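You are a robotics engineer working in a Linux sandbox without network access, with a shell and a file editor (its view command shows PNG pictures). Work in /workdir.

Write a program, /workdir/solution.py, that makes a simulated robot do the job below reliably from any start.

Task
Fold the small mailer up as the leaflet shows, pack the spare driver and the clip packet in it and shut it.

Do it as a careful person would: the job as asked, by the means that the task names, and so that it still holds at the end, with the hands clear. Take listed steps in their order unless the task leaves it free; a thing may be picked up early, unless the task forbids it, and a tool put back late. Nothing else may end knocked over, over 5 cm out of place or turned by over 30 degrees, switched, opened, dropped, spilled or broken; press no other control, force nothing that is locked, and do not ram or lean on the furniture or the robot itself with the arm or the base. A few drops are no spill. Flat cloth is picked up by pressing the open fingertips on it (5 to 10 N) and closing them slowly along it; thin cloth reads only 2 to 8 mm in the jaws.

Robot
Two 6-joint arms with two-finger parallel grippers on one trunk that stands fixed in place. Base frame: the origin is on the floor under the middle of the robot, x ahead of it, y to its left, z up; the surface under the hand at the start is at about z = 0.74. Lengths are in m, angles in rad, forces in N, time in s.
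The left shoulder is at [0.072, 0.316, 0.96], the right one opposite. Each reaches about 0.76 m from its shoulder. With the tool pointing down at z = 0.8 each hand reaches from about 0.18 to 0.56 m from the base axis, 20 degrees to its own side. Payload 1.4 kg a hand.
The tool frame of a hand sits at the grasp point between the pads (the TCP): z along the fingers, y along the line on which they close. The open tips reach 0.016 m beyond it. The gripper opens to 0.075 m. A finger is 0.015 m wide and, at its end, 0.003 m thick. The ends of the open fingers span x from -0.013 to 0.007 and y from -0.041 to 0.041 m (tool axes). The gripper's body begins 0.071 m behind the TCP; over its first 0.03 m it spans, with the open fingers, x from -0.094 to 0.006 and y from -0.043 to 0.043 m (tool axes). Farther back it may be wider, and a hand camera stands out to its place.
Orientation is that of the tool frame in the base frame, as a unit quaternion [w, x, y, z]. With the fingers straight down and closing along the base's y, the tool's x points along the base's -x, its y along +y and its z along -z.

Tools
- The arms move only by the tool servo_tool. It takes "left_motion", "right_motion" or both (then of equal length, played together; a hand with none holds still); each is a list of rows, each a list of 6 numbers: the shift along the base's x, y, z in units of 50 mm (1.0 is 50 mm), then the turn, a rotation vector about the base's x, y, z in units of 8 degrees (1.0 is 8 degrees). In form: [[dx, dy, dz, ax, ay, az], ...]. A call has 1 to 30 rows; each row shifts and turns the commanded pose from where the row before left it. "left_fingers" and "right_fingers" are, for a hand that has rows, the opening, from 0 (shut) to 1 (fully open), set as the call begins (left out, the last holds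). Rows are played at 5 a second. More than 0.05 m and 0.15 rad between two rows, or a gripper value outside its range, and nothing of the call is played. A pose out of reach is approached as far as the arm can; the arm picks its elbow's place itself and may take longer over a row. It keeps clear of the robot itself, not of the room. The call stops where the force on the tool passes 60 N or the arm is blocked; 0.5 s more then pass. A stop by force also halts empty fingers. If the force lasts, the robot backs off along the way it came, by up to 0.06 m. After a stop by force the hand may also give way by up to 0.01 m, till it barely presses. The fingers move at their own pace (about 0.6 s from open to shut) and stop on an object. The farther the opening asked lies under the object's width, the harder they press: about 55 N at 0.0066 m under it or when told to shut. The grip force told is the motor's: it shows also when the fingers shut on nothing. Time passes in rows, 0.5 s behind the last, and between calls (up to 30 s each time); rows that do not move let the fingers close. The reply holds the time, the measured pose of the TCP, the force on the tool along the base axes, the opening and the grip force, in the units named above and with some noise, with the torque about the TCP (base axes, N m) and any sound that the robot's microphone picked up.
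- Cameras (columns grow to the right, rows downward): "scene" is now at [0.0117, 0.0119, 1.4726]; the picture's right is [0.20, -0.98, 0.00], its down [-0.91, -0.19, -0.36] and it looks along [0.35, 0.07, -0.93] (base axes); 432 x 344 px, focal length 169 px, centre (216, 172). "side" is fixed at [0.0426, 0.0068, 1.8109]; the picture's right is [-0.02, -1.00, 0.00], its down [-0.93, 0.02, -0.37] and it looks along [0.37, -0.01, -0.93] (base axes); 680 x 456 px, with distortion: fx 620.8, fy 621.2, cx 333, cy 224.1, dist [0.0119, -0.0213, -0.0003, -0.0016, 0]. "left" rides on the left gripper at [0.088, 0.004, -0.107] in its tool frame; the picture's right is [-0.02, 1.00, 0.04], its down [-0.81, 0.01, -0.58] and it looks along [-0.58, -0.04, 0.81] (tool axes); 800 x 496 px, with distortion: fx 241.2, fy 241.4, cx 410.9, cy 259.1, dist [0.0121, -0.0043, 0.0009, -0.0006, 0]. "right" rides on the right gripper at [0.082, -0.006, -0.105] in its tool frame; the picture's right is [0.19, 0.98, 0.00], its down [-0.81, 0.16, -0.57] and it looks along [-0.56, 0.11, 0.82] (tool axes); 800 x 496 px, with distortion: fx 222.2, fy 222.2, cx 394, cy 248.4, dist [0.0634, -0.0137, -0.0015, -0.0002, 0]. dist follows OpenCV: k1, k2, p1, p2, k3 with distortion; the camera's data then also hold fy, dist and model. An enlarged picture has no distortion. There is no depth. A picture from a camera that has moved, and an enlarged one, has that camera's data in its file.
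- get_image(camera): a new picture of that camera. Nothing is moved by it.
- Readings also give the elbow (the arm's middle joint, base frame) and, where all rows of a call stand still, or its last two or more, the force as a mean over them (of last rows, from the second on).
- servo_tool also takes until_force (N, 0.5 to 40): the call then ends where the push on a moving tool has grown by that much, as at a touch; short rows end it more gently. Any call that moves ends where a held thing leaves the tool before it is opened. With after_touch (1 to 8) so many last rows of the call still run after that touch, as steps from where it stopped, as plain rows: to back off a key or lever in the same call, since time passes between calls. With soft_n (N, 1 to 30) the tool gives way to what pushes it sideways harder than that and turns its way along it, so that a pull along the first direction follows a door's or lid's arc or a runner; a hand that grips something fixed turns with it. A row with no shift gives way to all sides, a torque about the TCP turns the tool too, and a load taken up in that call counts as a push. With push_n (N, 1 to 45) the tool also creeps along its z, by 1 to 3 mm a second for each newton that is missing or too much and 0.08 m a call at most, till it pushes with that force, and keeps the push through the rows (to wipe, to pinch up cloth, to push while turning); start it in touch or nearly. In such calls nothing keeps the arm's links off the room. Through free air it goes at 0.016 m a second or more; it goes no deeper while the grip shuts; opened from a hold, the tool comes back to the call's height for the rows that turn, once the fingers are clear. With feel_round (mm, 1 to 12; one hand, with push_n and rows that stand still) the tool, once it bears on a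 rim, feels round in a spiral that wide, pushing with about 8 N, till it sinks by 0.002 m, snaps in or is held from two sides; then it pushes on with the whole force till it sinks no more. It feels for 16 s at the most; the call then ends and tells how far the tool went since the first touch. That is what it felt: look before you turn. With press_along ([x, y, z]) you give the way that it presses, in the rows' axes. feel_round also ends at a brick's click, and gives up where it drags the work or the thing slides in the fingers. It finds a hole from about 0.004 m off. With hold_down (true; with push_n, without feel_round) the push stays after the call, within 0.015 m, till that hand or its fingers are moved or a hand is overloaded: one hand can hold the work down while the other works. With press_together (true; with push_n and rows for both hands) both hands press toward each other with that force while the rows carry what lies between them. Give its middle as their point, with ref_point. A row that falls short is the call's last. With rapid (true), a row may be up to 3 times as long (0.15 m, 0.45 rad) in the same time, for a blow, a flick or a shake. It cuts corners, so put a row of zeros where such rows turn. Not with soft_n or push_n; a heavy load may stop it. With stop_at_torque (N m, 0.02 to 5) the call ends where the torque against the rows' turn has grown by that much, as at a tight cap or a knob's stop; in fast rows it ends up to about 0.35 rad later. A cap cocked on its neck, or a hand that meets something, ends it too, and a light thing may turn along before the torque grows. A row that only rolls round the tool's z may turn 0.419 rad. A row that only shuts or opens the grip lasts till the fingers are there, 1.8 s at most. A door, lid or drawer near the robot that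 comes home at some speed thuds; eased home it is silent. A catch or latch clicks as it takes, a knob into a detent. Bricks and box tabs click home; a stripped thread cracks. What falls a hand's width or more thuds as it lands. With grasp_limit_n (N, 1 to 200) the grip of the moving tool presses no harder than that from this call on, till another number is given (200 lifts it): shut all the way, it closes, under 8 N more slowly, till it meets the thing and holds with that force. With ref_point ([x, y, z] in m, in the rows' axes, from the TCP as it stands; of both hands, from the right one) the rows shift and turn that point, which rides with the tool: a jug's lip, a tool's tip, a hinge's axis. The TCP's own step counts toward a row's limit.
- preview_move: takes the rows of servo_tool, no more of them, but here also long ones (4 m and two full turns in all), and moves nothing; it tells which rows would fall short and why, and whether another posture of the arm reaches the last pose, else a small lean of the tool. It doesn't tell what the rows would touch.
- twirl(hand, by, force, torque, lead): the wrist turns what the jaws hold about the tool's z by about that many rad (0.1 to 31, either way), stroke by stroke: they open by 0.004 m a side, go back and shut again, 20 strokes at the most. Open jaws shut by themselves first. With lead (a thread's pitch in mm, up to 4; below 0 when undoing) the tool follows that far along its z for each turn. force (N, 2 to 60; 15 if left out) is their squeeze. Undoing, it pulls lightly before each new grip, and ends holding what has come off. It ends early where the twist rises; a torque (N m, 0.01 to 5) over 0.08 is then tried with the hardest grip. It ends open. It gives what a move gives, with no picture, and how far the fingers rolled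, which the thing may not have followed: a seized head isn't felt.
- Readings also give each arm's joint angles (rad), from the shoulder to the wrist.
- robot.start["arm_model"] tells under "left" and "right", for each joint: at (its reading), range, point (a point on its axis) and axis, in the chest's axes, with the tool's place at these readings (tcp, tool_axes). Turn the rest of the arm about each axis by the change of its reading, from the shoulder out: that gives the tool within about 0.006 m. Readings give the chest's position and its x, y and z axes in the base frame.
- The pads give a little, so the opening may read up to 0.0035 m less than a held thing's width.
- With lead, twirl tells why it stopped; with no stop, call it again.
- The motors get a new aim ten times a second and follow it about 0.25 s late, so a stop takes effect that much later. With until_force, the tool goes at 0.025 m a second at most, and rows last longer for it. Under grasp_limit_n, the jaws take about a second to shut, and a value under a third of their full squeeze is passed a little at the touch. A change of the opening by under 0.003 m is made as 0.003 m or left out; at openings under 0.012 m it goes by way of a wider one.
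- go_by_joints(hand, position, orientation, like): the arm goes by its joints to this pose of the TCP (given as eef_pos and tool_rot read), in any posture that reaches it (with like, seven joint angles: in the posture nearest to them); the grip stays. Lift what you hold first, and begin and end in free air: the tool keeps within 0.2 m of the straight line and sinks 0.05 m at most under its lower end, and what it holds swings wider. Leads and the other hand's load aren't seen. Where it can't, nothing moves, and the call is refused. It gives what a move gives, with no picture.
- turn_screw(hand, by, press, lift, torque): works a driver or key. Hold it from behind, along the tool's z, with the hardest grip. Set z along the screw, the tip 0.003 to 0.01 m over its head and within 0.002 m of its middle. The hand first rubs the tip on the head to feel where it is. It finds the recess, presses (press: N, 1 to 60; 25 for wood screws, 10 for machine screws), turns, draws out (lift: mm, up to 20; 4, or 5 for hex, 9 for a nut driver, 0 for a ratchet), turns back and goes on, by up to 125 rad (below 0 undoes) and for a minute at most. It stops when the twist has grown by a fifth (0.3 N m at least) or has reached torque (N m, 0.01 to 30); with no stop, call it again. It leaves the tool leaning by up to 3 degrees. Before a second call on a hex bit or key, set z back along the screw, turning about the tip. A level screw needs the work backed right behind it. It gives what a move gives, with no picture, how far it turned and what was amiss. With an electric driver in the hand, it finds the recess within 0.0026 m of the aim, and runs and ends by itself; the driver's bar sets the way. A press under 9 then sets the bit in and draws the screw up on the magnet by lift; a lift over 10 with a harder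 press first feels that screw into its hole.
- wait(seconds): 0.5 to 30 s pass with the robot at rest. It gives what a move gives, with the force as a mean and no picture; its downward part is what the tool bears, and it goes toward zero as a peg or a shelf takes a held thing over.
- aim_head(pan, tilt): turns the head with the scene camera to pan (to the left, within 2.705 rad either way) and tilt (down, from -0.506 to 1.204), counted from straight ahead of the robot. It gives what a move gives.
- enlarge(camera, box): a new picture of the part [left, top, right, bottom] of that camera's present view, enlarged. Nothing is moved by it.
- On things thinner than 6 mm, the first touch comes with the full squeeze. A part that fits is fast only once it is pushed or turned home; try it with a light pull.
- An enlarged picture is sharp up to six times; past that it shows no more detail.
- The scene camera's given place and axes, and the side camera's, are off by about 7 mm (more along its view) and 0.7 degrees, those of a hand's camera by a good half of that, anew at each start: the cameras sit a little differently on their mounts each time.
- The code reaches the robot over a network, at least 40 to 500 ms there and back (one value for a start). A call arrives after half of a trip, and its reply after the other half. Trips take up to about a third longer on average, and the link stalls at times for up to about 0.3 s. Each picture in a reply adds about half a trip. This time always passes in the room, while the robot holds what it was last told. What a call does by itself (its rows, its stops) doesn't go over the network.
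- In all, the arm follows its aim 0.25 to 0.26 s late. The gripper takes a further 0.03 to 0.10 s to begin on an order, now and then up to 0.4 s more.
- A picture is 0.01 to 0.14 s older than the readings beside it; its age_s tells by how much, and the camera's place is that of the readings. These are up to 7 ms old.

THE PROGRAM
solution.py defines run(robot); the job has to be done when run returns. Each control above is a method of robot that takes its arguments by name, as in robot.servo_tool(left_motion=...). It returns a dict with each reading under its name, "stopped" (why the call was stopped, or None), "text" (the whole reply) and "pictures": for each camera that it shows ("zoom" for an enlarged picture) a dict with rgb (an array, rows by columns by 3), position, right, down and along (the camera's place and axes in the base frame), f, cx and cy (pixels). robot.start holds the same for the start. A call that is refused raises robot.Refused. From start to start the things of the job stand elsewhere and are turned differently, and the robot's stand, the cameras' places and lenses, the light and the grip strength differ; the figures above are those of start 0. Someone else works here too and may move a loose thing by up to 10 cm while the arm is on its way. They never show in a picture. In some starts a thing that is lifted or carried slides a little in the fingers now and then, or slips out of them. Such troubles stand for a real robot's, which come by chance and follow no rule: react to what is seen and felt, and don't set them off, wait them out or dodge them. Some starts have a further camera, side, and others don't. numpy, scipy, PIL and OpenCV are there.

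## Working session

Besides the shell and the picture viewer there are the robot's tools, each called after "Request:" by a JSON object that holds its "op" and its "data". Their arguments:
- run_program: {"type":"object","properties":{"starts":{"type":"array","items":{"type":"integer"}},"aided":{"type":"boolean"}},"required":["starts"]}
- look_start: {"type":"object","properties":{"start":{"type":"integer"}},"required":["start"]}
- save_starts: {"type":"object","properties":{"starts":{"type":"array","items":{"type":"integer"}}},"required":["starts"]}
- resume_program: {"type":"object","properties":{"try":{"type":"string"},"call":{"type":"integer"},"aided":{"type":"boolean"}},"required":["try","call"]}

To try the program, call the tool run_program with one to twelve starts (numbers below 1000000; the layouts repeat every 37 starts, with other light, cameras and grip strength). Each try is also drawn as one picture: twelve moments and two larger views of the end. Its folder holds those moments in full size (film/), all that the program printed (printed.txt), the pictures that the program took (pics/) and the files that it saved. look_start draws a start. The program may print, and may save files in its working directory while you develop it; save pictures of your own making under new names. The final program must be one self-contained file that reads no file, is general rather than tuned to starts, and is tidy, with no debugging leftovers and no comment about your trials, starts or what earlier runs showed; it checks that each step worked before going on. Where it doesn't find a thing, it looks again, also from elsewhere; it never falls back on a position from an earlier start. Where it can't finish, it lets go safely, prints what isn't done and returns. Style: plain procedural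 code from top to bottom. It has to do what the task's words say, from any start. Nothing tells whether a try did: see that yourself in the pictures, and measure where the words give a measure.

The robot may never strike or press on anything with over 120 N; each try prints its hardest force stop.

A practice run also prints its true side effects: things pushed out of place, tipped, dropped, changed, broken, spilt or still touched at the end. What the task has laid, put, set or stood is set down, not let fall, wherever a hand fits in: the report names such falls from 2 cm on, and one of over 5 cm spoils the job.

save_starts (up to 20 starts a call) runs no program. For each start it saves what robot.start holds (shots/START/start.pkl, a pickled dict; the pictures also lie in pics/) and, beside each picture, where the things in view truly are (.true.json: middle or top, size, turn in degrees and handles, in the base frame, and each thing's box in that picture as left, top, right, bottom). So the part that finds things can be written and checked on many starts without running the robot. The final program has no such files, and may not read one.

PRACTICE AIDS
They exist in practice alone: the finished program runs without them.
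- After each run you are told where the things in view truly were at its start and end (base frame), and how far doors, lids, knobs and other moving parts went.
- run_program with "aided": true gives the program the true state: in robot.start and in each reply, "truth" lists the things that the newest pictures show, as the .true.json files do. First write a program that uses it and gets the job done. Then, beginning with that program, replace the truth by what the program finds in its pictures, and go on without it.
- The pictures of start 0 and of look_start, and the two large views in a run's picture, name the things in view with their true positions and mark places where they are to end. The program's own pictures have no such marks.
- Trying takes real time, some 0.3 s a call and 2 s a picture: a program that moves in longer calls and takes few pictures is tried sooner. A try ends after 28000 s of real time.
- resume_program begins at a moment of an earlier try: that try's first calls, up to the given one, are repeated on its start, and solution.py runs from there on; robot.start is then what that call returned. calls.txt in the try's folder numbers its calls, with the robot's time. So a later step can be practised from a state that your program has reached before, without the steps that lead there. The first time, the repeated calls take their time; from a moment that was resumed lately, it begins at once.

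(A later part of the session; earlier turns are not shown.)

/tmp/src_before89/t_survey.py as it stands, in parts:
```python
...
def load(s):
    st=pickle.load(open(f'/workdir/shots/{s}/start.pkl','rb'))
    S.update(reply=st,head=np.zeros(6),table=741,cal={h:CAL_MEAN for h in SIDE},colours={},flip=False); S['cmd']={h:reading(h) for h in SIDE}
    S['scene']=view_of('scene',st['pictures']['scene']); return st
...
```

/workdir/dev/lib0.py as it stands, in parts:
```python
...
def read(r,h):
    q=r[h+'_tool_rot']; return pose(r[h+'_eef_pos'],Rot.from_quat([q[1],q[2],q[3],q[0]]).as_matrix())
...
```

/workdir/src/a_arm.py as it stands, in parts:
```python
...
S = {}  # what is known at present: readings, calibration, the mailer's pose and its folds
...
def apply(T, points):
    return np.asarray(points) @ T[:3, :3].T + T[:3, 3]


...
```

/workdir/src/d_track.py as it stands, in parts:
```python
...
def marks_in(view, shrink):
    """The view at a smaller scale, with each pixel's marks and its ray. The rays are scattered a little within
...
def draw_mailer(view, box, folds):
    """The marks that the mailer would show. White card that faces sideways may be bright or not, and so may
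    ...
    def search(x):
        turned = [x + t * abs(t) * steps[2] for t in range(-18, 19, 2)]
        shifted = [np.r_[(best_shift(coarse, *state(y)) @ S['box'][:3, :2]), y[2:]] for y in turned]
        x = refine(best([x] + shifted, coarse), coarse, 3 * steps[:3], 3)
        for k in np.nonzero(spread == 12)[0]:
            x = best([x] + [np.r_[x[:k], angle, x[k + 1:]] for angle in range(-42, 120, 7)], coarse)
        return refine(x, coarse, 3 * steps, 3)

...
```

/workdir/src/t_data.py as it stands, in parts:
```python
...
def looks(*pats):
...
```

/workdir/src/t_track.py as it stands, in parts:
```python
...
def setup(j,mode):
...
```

```bash
cd /workdir; ls runs | tail -20; wc src/*.py; ls runs/097_start86/pics | tail -20
```

```text
094_start81
094_start86
094_start88
094_start90
094_start99
095_start35
095_start49
095_start7
095_start73
095_start81
095_start90
096_start73
097_start104
097_start105
097_start106
097_start107
097_start108
097_start109
097_start73
097_start86
   365   2126  14171 src/a_arm.py
    60    478   3419 src/b_model.py
   355   2219  16458 src/c_see.py
   163   1283   9132 src/d_track.py
   299   2087  14568 src/e_items.py
     8     29    397 src/ed.py
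   495   3020  21717 src/f_folds.py
     4     17    154 src/fixcol.py
   159    595   5665 src/g_main.py
    12     45    752 src/mk.py
    12     46    535 src/t_data.py
    60    243   4144 src/t_dry.py
    15     54    885 src/t_find.py
    13     47    885 src/t_lay.py
    29    101   1479 src/t_park.py
    12     41    633 src/t_pics.py
     5     21    305 src/t_show.py
    10     47    642 src/t_spot.py
    20     70   1172 src/t_survey.py
    29    221   2253 src/t_track.py
     9     59    978 src/t_tv.py
   133   1004   8352 src/x_dev.py
    17    123    853 src/y1.py
    11     56    406 src/y2.py
  2295  14032 109955 total
523_zoom.json
523_zoom.png
525_zoom.json
525_zoom.png
547_zoom.json
547_zoom.png
592_zoom.json
592_zoom.png
606_zoom.json
606_zoom.png
619_zoom.json
619_zoom.png
645_zoom.json
645_zoom.png
669_zoom.json
669_zoom.png
693_zoom.json
693_zoom.png
716_zoom.json
716_zoom.png
```

```bash
cd /workdir; cat src/d_track.py; cat src/g_main.py
```

```text
# ---------------------------------------------------------------- seeing how the mailer stands
# The mailer is drawn as the scene camera would show it, and its pose and folds are fitted to the picture.
# Both are compared by four marks: brown card, bright white card, the flutes in a cut edge, and blue ink.

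INSIDE, OUTSIDE, CUT = range(3)
RING, RING_RADIUS = (-39.7, 159.4, -CARD), 26.4  # printed on the lid


def solid(name):
    """A panel's faces as planes, the kind of each face, and the panel's corners."""
    corners = PANELS[name][3]
    creases = [(point, way) for other, (parent, point, way, _) in PANELS.items() if parent and name in (other, parent)]
    planes, kinds = [(0, 0, 1, -CARD), (0, 0, -1, -CARD)], [INSIDE, OUTSIDE]
    for a, b in zip(corners, np.roll(corners, -1, 0)):
        out = (b - a)[::-1] * [1, -1] / norm(b - a)
        planes.append(np.sign(out @ (a - corners.mean(0))) * np.r_[out, 0, -out @ a])
        kinds.append(OUTSIDE if any(abs(((a + b) / 2 - point) @ way) < 1.5 for point, way in creases) else CUT)
    return np.array(planes), np.array(kinds), np.array([(x, y, z) for x, y in corners for z in (-CARD, CARD)])


SOLIDS = {name: solid(name) for name in PANELS}


def mailer_corners(folds):
    return np.concatenate([apply(S['box'] @ panel_pose(name, folds), SOLIDS[name][2]) for name in PANELS])


def rays(view, u, v):
    return np.float32([(u + .5 - view['cx']) / view['f'], (v + .5 - view['cy']) / view['f'], np.ones(np.shape(u))])


def on_table(view, u, v):
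    """The points at the table's height that these pixels show."""
    camera = inv(view['base'])
    along = np.moveaxis(rays(view, u, v), 0, -1) @ camera[:3, :3].T
    return camera[:3, 3] + along * (S['table'] - camera[2, 3]) / along[..., 2:]


def marks_in(view, shrink):
    """The view at a smaller scale, with each pixel's marks and its ray. The rays are scattered a little within
    their pixels, so that a drawn edge moves smoothly."""
    table, card = S['colours']['scene']
    tint, warmth = np.log((view['rgb'] + 4) / (table + 4)), np.log((card + 4) / (table + 4)) @ [1, -1, 0]
    brown = blur(tint @ [1, -1, 0], .6) / warmth
    v, u = np.indices(brown.shape)
    floor = (behind_edge(on_table(view, u, v)) < 0) & (on_table(view, u, v)[..., 0] > CHEST)
    ground = np.where(floor, np.clip(np.median(np.r_[0, brown[floor & (brown < .8)]]), .2, .7), .2)
    brown = np.clip(1.7 * (brown - ground) / (1 - ground) - .3, 0, 1)
    unprinted = cv2.morphologyEx(blur(tint[..., 2], 1), cv2.MORPH_CLOSE, np.ones((7, 7), np.uint8))
    white = np.clip((unprinted - .13) / .18, 0, 1) * (1 - brown)
    pits = cv2.morphologyEx(np.log(view['rgb'].mean(2) + 15), cv2.MORPH_BLACKHAT, np.ones((5, 5), np.uint8))
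    flutes = np.clip(4 * blur(np.clip(pits - .15, 0, .5), .8), 0, .8) * morph(brown > .6, cv2.MORPH_DILATE, 3)
    ink = np.clip(16 * (tint @ [-1, 0, 1] - .08), 0, 2)
    marks = cv2.resize(np.dstack([brown, white, flutes, ink]).astype(np.float32), None, fx=1 / shrink, fy=1 / shrink,
                       interpolation=cv2.INTER_AREA)
    view = dict(view, marks=marks, **{key: view[key] / shrink for key in ('f', 'cx', 'cy')})
    v, u = np.indices(marks.shape[:2])
    return dict(view, rays=rays(view, u + .618 * v % 1 - .5, v + .618 * u % 1 - .5),
                hidden=on_table(view, u, v)[..., 0] < CHEST)


def draw_mailer(view, box, folds):
    """The marks that the mailer would show. White card that faces sideways may be bright or not, and so may
    the surroundings. Also gives the pixels that the mailer covers."""
    depth, marks = np.where(view['hidden'], 0, np.inf), view['marks'] * np.float32([0, .6, .4, .7])
    for name, (planes, kinds, corners) in SOLIDS.items():
        T = box @ panel_pose(name, folds)
        uv = pixels(view, apply(view['base'] @ T, corners))
        (u0, v0), (u1, v1) = np.clip([uv.min(0), uv.max(0) + 2], 0, 9999).astype(int)
        faces = (planes @ inv(view['base'] @ T)).astype(np.float32)
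        outward = np.tensordot(faces[:, :3], view['rays'][:, v0:v1, u0:u1], 1) + np.float32(1e-12)
        crossing = -faces[:, 3, None, None] / outward
        entry = crossing * (outward < 0)
        near, window = entry.max(0), np.s_[v0:v1, u0:u1]
        hit = near < np.minimum(np.where(outward > 0, crossing, np.inf).min(0), depth[window])
        face = entry[:, hit].argmax(0)
        bright, area = (np.bincount(face, weights, len(kinds)) for weights in (view['marks'][window][hit, 1], None))
        white = np.maximum(np.clip(3 * planes[:, :3] @ T[2, :3] - 1.5, 0, .5), bright / (area + 1))
        depth[window][hit] = near[hit]
        marks[window][hit, :3] = np.c_[kinds != OUTSIDE, white * (kinds == OUTSIDE), .8 * (kinds == CUT)][face]
        if name == 'lid':
            spots = np.moveaxis(view['rays'][:, v0:v1, u0:u1] * near, 0, -1) - apply(view['base'] @ T, RING)
            marks[window][hit & (entry[1] == near) & (abs(norm(spots, axis=2) - RING_RADIUS) < 2.3), 3] = 2
    return marks, (depth > 0) & (depth < np.inf)


def best_shift(view, box, folds):
    """By how much the mailer has to be shifted for its marks to fall on those in the picture."""
    marks, covered = draw_mailer(view, box, folds)
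    padded = np.pad(view['marks'], ((45, 45), (45, 45), (0, 0)))
    score = cv2.matchTemplate(padded, marks * covered[..., None] * np.float32([1, .3, 1, .3]), cv2.TM_CCORR)
    uv = pixels(view, apply(view['base'], box[:3, 3]))
    return on_table(view, *(uv + cv2.minMaxLoc(score)[3] - 45)) - box[:3, 3]


def fit_mailer(view):
    """The pose and the folds that match a picture best, and the share of the mailer that still doesn't match.
    Creases stay flat until they are worked on, and those of a locked side stay as they are."""
    held = [f'{side} {name}' for side in S['locked'] for name in ('front ear', 'back ear', 'outer', 'top', 'inner')]
    held += ['front', 'back'] if S['locked'] else []
    names = [name for name in PANELS if (S['folds'][name] or name in S['expected']) and name not in held]
    coarse, fine = marks_in(view, 3), marks_in(view, 1)
    before, likely = (np.array([0, 0, 0] + [{**S['folds'], **more}[name] for name in names], float)
                      for more in ({}, S['expected']))
    spread = np.array([15, 15, 8] + [12 if name in S['expected'] else 5 for name in names])
    doubt = np.where(spread > 5, 10, 70)
    steps = np.diag([1, 1, .5] + [.7 if name in ('back', 'lid') else 2 for name in names])

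    def state(x):
        folds = {**S['folds'], **S['expected'], **dict(zip(names, x[3:]))}
        return S['box'] @ frame([x[0], x[1], 0], rz=x[2]), dict(folds, lid=min(folds['lid'], 92))

    def misses(x, picture):
        size = 2 * apply(view['base'], S['box'][:3, 3])[2] / picture['f']
        surprise = np.sign(x - likely) * np.sqrt(doubt * np.log1p(((x - likely) / spread) ** 2))
        sunk = np.minimum(mailer_corners(state(x)[1])[:, 2] - S['table'] + 2, 0)
        return np.r_[size * cv2.pyrDown(draw_mailer(picture, *state(x))[0] - picture['marks']).ravel(), surprise, sunk]

    def best(guesses, picture):
        return min(guesses, key=lambda x: norm(misses(x, picture)))

    def refine(x, picture, moves, rounds):
        for _ in range(rounds):
            J = np.array([misses(x + move, picture) - misses(x - move, picture) for move in moves]) / 2
            change = np.linalg.solve(J @ J.T + .3 * np.eye(len(J)), -J @ misses(x, picture)) @ moves
            x = best([x + t * change for t in (0, .4, 1, 2, 4)], picture)
        return x

    def search(x):
        turned = [x + t * abs(t) * steps[2] for t in range(-18, 19, 2)]
        shifted = [np.r_[(best_shift(coarse, *state(y)) @ S['box'][:3, :2]), y[2:]] for y in turned]
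        x = refine(best([x] + shifted, coarse), coarse, 3 * steps[:3], 3)
        for k in np.nonzero(spread == 12)[0]:
            x = best([x] + [np.r_[x[:k], angle, x[k + 1:]] for angle in range(-42, 120, 7)], coarse)
        return refine(x, coarse, 3 * steps, 3)

    x = best([search(before + t * (likely - before)) for t in ((1, .5, 0) if S['expected'] else (1,))], coarse)
    x = refine(x, fine, steps, 3)
    marks, covered = draw_mailer(fine, *state(x))
    wrong = abs(marks - fine['marks'])[morph(covered, cv2.MORPH_DILATE, 9) > 0, :2].max(1) > .6
    return (*state(x), wrong.mean())


def look():
    """See where the mailer is and how its creases stand. If it isn't where it should be, look farther round."""
    def fit(border):
        corners = np.r_[mailer_corners(S['folds']), mailer_corners({**S['folds'], **S['expected']})]
        return fit_mailer(close_up(corners, border))

    known = S['box']
    for attempt, border in enumerate((50, 50, 110, 170)):
        S['box'], folds, misfit = fit(border)
        moved = norm(S['box'][:3, 3] - known[:3, 3])
        if border > 50 or moved > 30:
            S['box'], folds, misfit = fit(50)
        if misfit < .08 + .04 * len(S['locked']) + .04 * attempt and moved < 180:
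            S.update(folds=folds, expected={})
            return
        S['box'] = known
        stand_by(WIDE, 180)
    raise RuntimeError("it can't be made out any more")


# ---------------------------------------------------------------- the job

def perform(step):
    """Do a step, or let go if it is cut short, and bring the hands back to their sides."""
    for action in (step, stand_by, stand_by):
        try:
            action()
            if action is stand_by:
                return
        except (InterruptedError, S['robot'].Refused):
            let_go()
    raise RuntimeError("the hands can't be drawn back")


def bring_to_place():
    """Carry the mailer to its place, if it has strayed from there and can be gripped."""
    for _ in range(4):
        off = inv(S['place']) @ S['box']
        if norm(off[:2, 3]) < 25 and abs(bearing(off[:, 0])) < 7 or S['folds']['back'] < 65 or S['folds']['tuck'] > 45:
            return
        perform(carry_mailer)
        look()
    raise RuntimeError("it can't be brought to its place")


def work_through(failure, *stages):
    """Each stage is a step and a test of its result. Always do the step after the last result that shows."""
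    tries, S['try'] = [0] * len(stages), 0
    while True:
        k = max([k + 1 for k, (_, done) in enumerate(stages) if done()], default=0)
        if k == len(stages):
            return
        if tries[k] == 4:
            raise RuntimeError(failure)
        S['try'] = tries[k]
        tries[k] += 1
        bring_to_place()
        perform(stages[k][0])
        look()


def folded(angle, *names):
    return lambda: all(S['folds'][name] >= angle for name in names)


def stands(wall):
    return lambda: S['folds'][wall] >= 86 - 2 * S['try']


def side_started():
    return on_panel(own('inner'), S['folds'], [-208 * SIDE[who(L)], 0, 0])[0][2] > 7


def side_rolled():
    outer, top, inner = (S['folds'][own(name)] for name in ('outer', 'top', 'inner'))
    return outer > 80 and outer + top + inner > 255


def tuck_inside():
    """A tuck that rests on the outside of the front wall pushes the lid far open."""
    return S['folds']['lid'] > 64


def is_shut():
    return S['folds']['lid'] > 88.5 - 1.5 * S['try']


def clear_table():
    for name in (DRIVER, PACKET):
        find_item(name)
    for name in (DRIVER, PACKET) * 6:
        if not is_parked(name):
            stand_by(WIDE, 180)
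            perform(lambda: park(name))
            find_item(DRIVER)
            find_item(PACKET)
    if not (is_parked(DRIVER) and is_parked(PACKET)):
        raise RuntimeError('there is no room to fold the mailer')


def place_blank():
    """Make room, bring the blank to its working place and look at it there."""
    clear_table()
    find_blank()
    yaw = 0 if S['box'][0, 0] > 0 else 180
    slide_to(turning_place(), None, 50)
    slide_to(turning_place(), yaw, 60)
    slide_to(apply(working_place(yaw), MIDDLE), yaw, 10)
    return sight_closely()


def fold_box():
    S['flip'] = S['box'][0, 0] < 0
    S['place'] = working_place(180 * S['flip'])
    work_through("the back wall doesn't stay up", (start_tuck, folded(8, 'tuck')),
                 (start_back_wall, folded(18, 'back')), (fold_back_wall, stands('back')))
    work_through("the front wall doesn't stay up", (start_front_wall, folded(6, 'front')),
                 (fold_front_wall, stands('front')))
    S['place'] = working_place(-90)
    bring_to_place()
    for S['flip'] in (False, True):
        work_through("a side can't be lifted", (start_side, side_started))
    for S['flip'] in (False, True):
        work_through("the ears don't stay in", (fold_ears, folded(79, own('front ear'), own('back ear'))))
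    for S['flip'] in (True, False):
        creased = folded(30, own('top'))
        work_through("a side wall doesn't lock", (start_side, side_started), (raise_side, folded(18, own('outer'))),
                     (crease_side, creased), (straighten_walls, lambda: creased() and folded(83, 'front', 'back')()),
                     (roll_side, side_rolled), (regrip_side, lambda: side_rolled() and who(L) in S['locked']))


def pack_box():
    for name in (DRIVER, PACKET):
        find_item(name)
        for _ in range(6):
            if is_packed(name):
                break
            bring_to_place()
            perform(lambda: pack(name) if handy_grip(S['items'][name]) else park(name))
            look()
            find_item(name)
        else:
            raise RuntimeError(f"the {name} can't be packed")


def shut_box():
    S['flip'] = False
    work_through("the tuck doesn't stay folded", (fold_tuck, folded(50, 'tuck')))
    work_through("the wings don't stay folded", (fold_wings, folded(55, 'left wing', 'right wing')))
    for S['flip'] in (True, False):
        perform(square_wing)
        look()
    work_through("the lid doesn't stay shut", (tuck_in, tuck_inside), (press_lid, is_shut))


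def run(robot):
    S.update(robot=robot, reply=robot.start, clicks=0, flip=False, table=741, head=np.zeros(6), rounds=[],
             cal=dict.fromkeys(SIDE, CAL_MEAN), trims=dict.fromkeys(SIDE, 0), tips={L: [], R: []},
             colours={}, items={}, folds=dict.fromkeys(PANELS, 0), expected={}, locked=set())
    S['cmd'] = {h: reading(h) for h in SIDE}
    left_to_do = 'folded, packed and shut'
    try:
        stand_by(WIDE, 180)
        call('aim_head', pan=0, tilt=1.0)
        find_blank()
        calibrate_from(sight_from_above)
        stand_by(WIDE, 180)
        S['edge'] = find_table_edge()
        calibrate_from(place_blank)
        fold_box()
        left_to_do = 'packed and shut'
        pack_box()
        left_to_do = 'shut'
        shut_box()
    except (RuntimeError, InterruptedError, robot.Refused) as trouble:
        let_go()
        print(f'The mailer is not {left_to_do}: {trouble}.')
```

```bash
cd /workdir; python3 dev/mont.py v/a.png 3 520 runs/097_start86/pics/{592,606,619,645,669,716}_zoom.png; cat src/t_track.py src/t_tv.py src/t_data.py; sed -n '/^def tuck_in/,$p' src/f_folds.py
```

```text
# t_track.py MODE PATTERN... ; MODE: n normal, d displaced, f failed step (picture of the look before)
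import os,re; os.environ['OMP_NUM_THREADS']=os.environ['OPENBLAS_NUM_THREADS']='1'
exec(open('/workdir/src/t_data.py').read()); cv2.setNumThreads(1)
from multiprocessing import Pool
def short(k): return k.replace('left ', 'L').replace('right ', 'R').replace('front ear', 'fe').replace('back ear', 'be')
def setup(j,mode):
    run,i,r,v=DATA[j]; S.update(r['S']); prev=DATA[j-1] if i and DATA[j-1][0]==run else None
    if 'expected' not in r['S']:
        S['expected']={k:S['folds'][k] for k in S['changed']}; S['folds']={**S['folds'],**{k:prev[2]['A'][k] if prev else 0 for k in S['changed']}}; S['folds']={k:a*(abs(a)>2) for k,a in S['folds'].items()}
        S['locked']={s for s in SIDE if S['folds'][s+' inner']>85}
    if 'f' in mode:
        if not prev or not S['expected']: return
        r,v=prev[2:]
    if 'd' in mode:
        g=np.random.default_rng(j); S['box']=S['box']@frame([*g.uniform(-50,50,2),0],rz=g.uniform(-25,25))
    held = [f'{side} {name}' for side in S['locked'] for name in ('front ear', 'back ear', 'top', 'inner')]
    return r,v,[name for name in PANELS if name not in held + ['floor']]
def one(j):
    a=setup(j,MODE)
    if not a: return
    r,v,names=a; t=time.time(); box,folds,mis=fit_mailer(v); E=inv(r['B'])@box
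    return j,np.r_[E[:2,3],bearing(E[:,0])],{k:(folds[k],r['A'].get(k,0)) for k in names},mis,time.time()-t,box,folds
if __name__=='__main__':
    MODE=sys.argv[1]; DATA=[x for x in looks(*sys.argv[2:]) if 'B' in x[2] and re.search(os.environ.get('ST',''),x[2]['step'])]; TH=float(os.environ.get('TH',5))
    out=[o for o in Pool(2).map(one,range(len(DATA)),1) if o]; pickle.dump(out,open('/tmp/track.pkl','wb'))
    for j,e,A,mis,t,_,_ in out:
        bad=[f'{short(k)}={a:.0f}/{b:.0f}' for k,(a,b) in A.items() if abs(a-b)>TH*(.5 if k in('front','back') else 9 if 'top' in k or 'inner' in k else 2.5 if b<0 else 1)]
        if bad or abs(e).max()>TH*.4 or mis>.11: print(j,DATA[j][0],DATA[j][2]['step'],e,'%.2f'%mis,*bad)
    print(len(out),'rms',np.sqrt(np.median([o[1]**2 for o in out],0))*1.48,'mis',np.percentile([100*o[3] for o in out],[10,50,90,100]),'t %.1f'%np.mean([o[4] for o in out]))
# t_tv.py MODE "PATTERNS" j j j : picture with fitted (yellow) and true (cyan) outlines, and the marks
__name__='x'; exec(open('/workdir/src/t_track.py').read())
DATA=[x for x in looks(*sys.argv[2].split()) if 'B' in x[2] and re.search(os.environ.get('ST',''),x[2]['step'])]; O={o[0]:o for o in pickle.load(open('/tmp/track.pkl','rb'))}; cols=[]
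for j in map(int,sys.argv[3:]):
    r,v,names=setup(j,sys.argv[1]); im=np.ascontiguousarray(v['rgb']).astype(np.uint8); m=marks_in(v,1)['marks']; m=(255*np.clip(m[...,:3]+m[...,3:]*[.5,.5,.5],0,1)).astype(np.uint8)
    for (B,A),c in ((O[j][5:],(255,255,0)),((r['B'],r['A']),(0,255,255))):
        for k,p in PANELS.items(): cv2.polylines(m,[np.int32(16*pixels(v,apply(v['base']@B@panel_pose(k,A),np.c_[p[3],0*p[3][:,0]])))],True,c,1,cv2.LINE_AA,4)
    cols.append(np.vstack([im,m]))
im=np.hstack(cols); s=min(1,1730/im.shape[1]); Image.fromarray(cv2.resize(im,None,fx=s,fy=s,interpolation=cv2.INTER_AREA)).save('/workdir/v/a.png')
# looks with pictures: DATA = list of (run, index, rec, view)
exec(open('/workdir/src/t_pics.py').read())
def looks(*pats):
    out=[]
    for p in pats:
        for f in sorted(glob.glob(f'/workdir/runs/{p}/looks.pkl')):
            d=os.path.dirname(f)
            for i,r in enumerate(pickle.load(open(f,'rb'))):
                vs=[v for v in r['views'] if v['camera']=='scene']
                v=vs and norm(r['S']['box'][:2,3])<680 and attach(d,vs[0])
                if v: out.append((os.path.basename(d),i,r,v))
    return out
def tuck_in():
    """Fold the tuck in with one finger, close the other on the lid, and steer the tuck in behind the front wall.
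    The other hand lies behind the box, so that it doesn't slide away."""
    def on_tuck(lid, tuck, jaws=75, share=1):
        point, push = on_panel('tuck', {'back': 90, 'lid': lid, 'tuck': tuck}, [16, 239, -CARD])
        way = frame(point, rx=np.interp(tuck, [65, 112], [2, 12])) @ at([0, 0, 0], 180, -25, 0, -jaws / 2)
        return loaded(way, share * push * np.interp(tuck, [62, 112], [1, 3.5]) + extra)

    def on_lid(lid, jaws, inward, down=1.3, tilt=None):
        T = panel_pose('lid', {'back': 90, 'lid': lid})
        tilt = np.interp(lid, [40, 60], [12, 24]) if tilt is None else tilt
        way = frame(apply(T, [16, 180, -CARD]), rx=tilt) @ at([0, 0, 0], 180, -25, 0, jaws / 2)
        return loaded(way, T[:3, :3] @ [0, -inward, down])

    def too_high():
        return -lag(L, on_lid(72, jaws, 0))[2]

    if S['try'] and S['folds']['lid'] < 36:
        nudge_wings()
    extra = np.zeros(3)
    start = S['folds']['lid'] + S['folds']['back'] - 90, S['folds']['tuck']
    expect({'front': 90, 'back': 90.5, 'lid': 90, 'tuck': 88, 'left wing': 90, 'right wing': 90})
    approach(R, pose([0, -30, 0]) @ drawn(BACKSTOP, 140), jaws=0)
    act(R, [pose([0, 6, 0]) @ drawn(BACKSTOP, d) for d in (110, 0)] + [pressed(BACKSTOP, 0)], step=20)
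    approach(L, pose([-120, 0, 50]) @ pressed(on_tuck(*start), 0), jaws=75)
    act(L, [pose([-40, 0, 0]) @ raised(on_tuck(*start), 30), raised(on_tuck(*start), 8)])
    for angles in np.linspace(start, (40, 112), 4):
        push_against(L, [on_tuck(*angles)], BACKSTOP, step=6)
        extra = np.clip(extra + .1 * lag(L, on_tuck(*angles)), -2, 2)
    for jaws in (65, 55, 46, 40):
        push_against(L, [on_tuck(40, 112, jaws, .8)], BACKSTOP, jaws=jaws)
    jaws = 30 if S['try'] else 33
    push_against(L, [on_lid(a, jaws, 3.2 + .5 * S['try']) for a in (45, 52, 58, 64, 72)], BACKSTOP, jaws=jaws, step=6, still=1)
    for down in (2.5, 4, 5, 6):
        if not 2 < too_high() < 24:
            break
        if too_high() > 11 and down > 2.5:  # the tuck stands on the front wall
            jaws -= 4
        push_against(L, [on_lid(72, jaws, 2.5, down)], BACKSTOP, jaws=jaws, still=1)
    if too_high() > 11:
        raise InterruptedError('the lid is stuck')
    for jaws, tilt in ((39, 14), (50, 5), (75, 5)):
        act(L, on_lid(74, jaws, 1.4, 2.2, tilt), jaws=jaws, other=pressed(BACKSTOP, 0))
    act(L, [on_lid(a, 75, 1, down, 5) for a, down in ((80, 3), (90, 4), (91, 8), (91, 13))], step=8)
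    act(R, [pose([0, 6, 0]) @ drawn(BACKSTOP, d) for d in (0, 130)], step=20)
    wait(6)
    act(L, [on_lid(90, 75, 0, 4, 5), on_lid(88, 75, 0, 0, 5), raised(on_lid(88, 75, 0, 0, 5), 100)], step=12)


def press_lid():
    def way(lid, force):
        return pressed(at(on_panel('lid', {'back': 90, 'lid': lid}, [0, 185, -3])[0], 180, -15, 0), force)

    start = S['folds']['lid']
    expect({'lid': 90, 'tuck': 88})
    approach(L, raised(way(start, 0), 50), jaws=0)
    act(L, [way(start, 0), way(90, 4), way(91, 14)], step=8)
    wait(8)
    ease_off(L, way(90, 0), 14)
```

View /workdir/v/a.png

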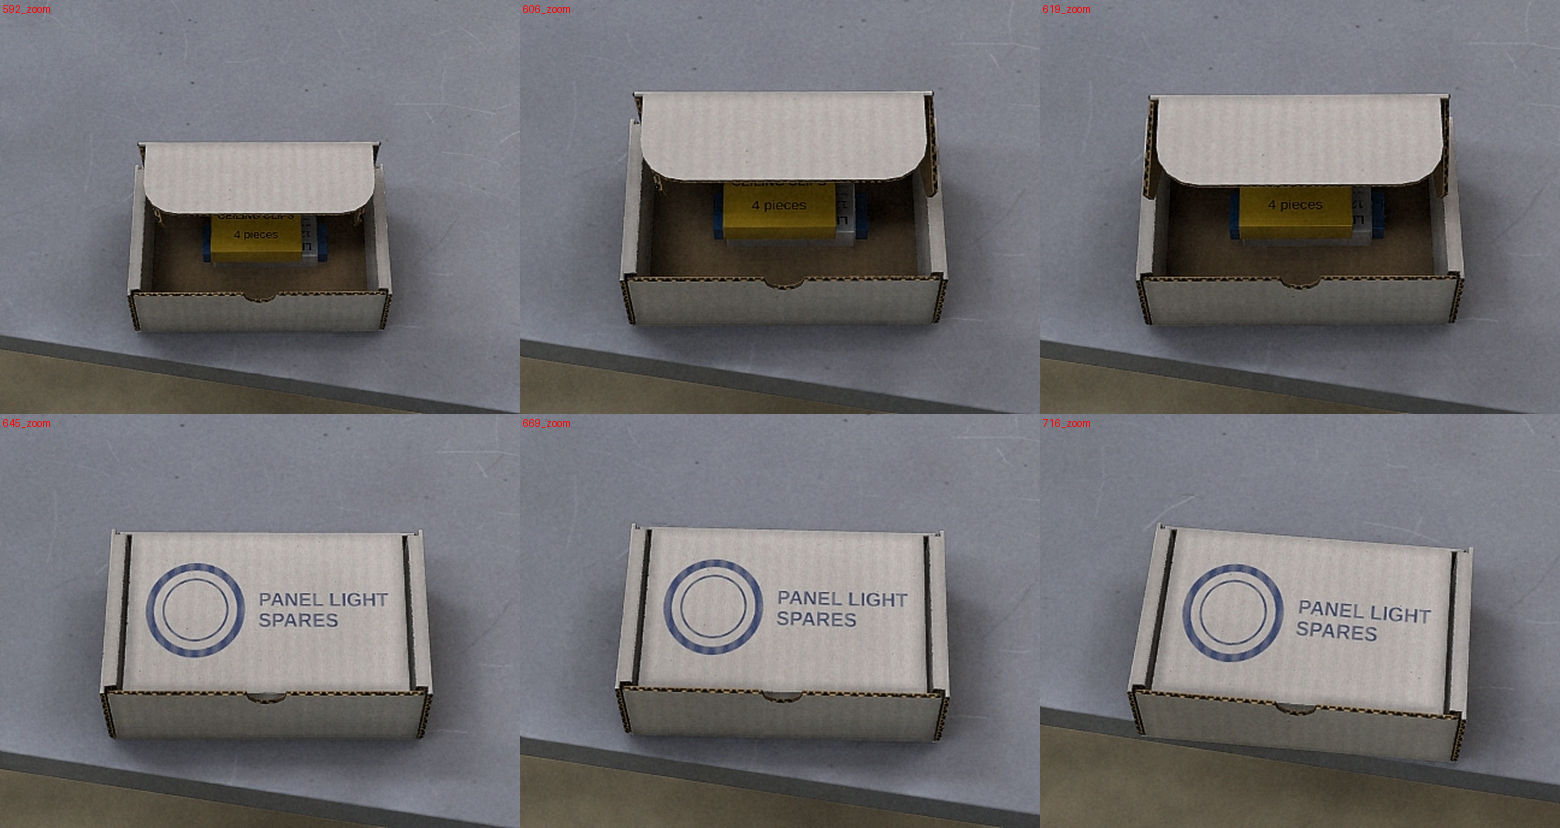

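```bash
cd /workdir; ST=tuck_in python3 src/t_track.py n 097_start86; ST=tuck_in python3 src/t_tv.py n 097_start86 0 1 3
```

```text
0 097_start86 tuck_in [-0.5 -1.2  0.4] 0.02 lid=54/91 tuck=94/88 Lwing=103/89 Rwing=112/90
1 097_start86 tuck_in [-0.3 -1.1  0.1] 0.02 lid=53/92 Lwing=111/89 Rwing=117/90
2 097_start86 tuck_in [ 0.1 -1.   0.2] 0.02 lid=53/92 Lwing=102/89 Rwing=116/90
3 097_start86 tuck_in [-0.1 -1.   0.1] 0.03 lid=53/92 Lwing=105/89 Rwing=70/90
4 rms [0.3 1.6 0.3] mis [2.2 2.3 2.7 2.9] t 5.5
```

View /workdir/v/a.png

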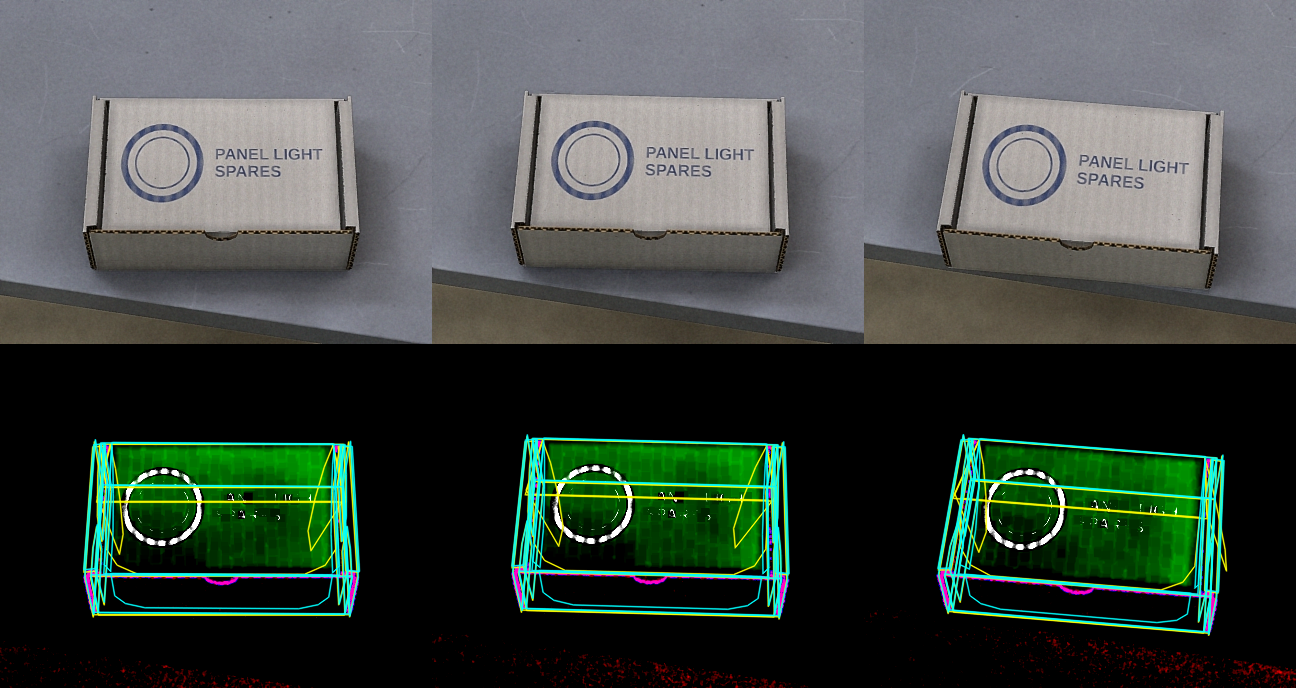

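```bash
cd /workdir; cat > /tmp/c1.py <<'EOF'
__name__='x'; exec(open('/workdir/src/t_track.py').read())
DATA=[x for x in looks('097_start86') if 'B' in x[2] and re.search('tuck_in',x[2]['step'])]; O={o[0]:o for o in pickle.load(open('/tmp/track.pkl','rb'))}
r,v,names=setup(0,'n')
for sh in (3,1):
    p=marks_in(v,sh); size=2*apply(v['base'],S['box'][:3,3])[2]/p['f']
    B,A=O[0][5:]
    for nm,(B_,A_) in (('fit',(B,A)),('shut',(B,{**A,**S['expected']})),('true',(r['B'],r['A']))):
        d=size*cv2.pyrDown(draw_mailer(p,B_,A_)[0]-p['marks']); print(sh,nm,(d**2).sum((0,1)))
EOF
python3 /tmp/c1.py
```

```text
3 fit [136.8 743.9  44.5 469.5]
3 shut [  43.1 1578.9   45.   359. ]
3 true [  48.  1575.8   46.5  327.7]
1 fit [ 320.8  916.9  159.9 1001.5]
1 shut [ 148.4 1774.2  153.1  719.5]
1 true [ 157.8 1797.1  159.1  665.8]
```

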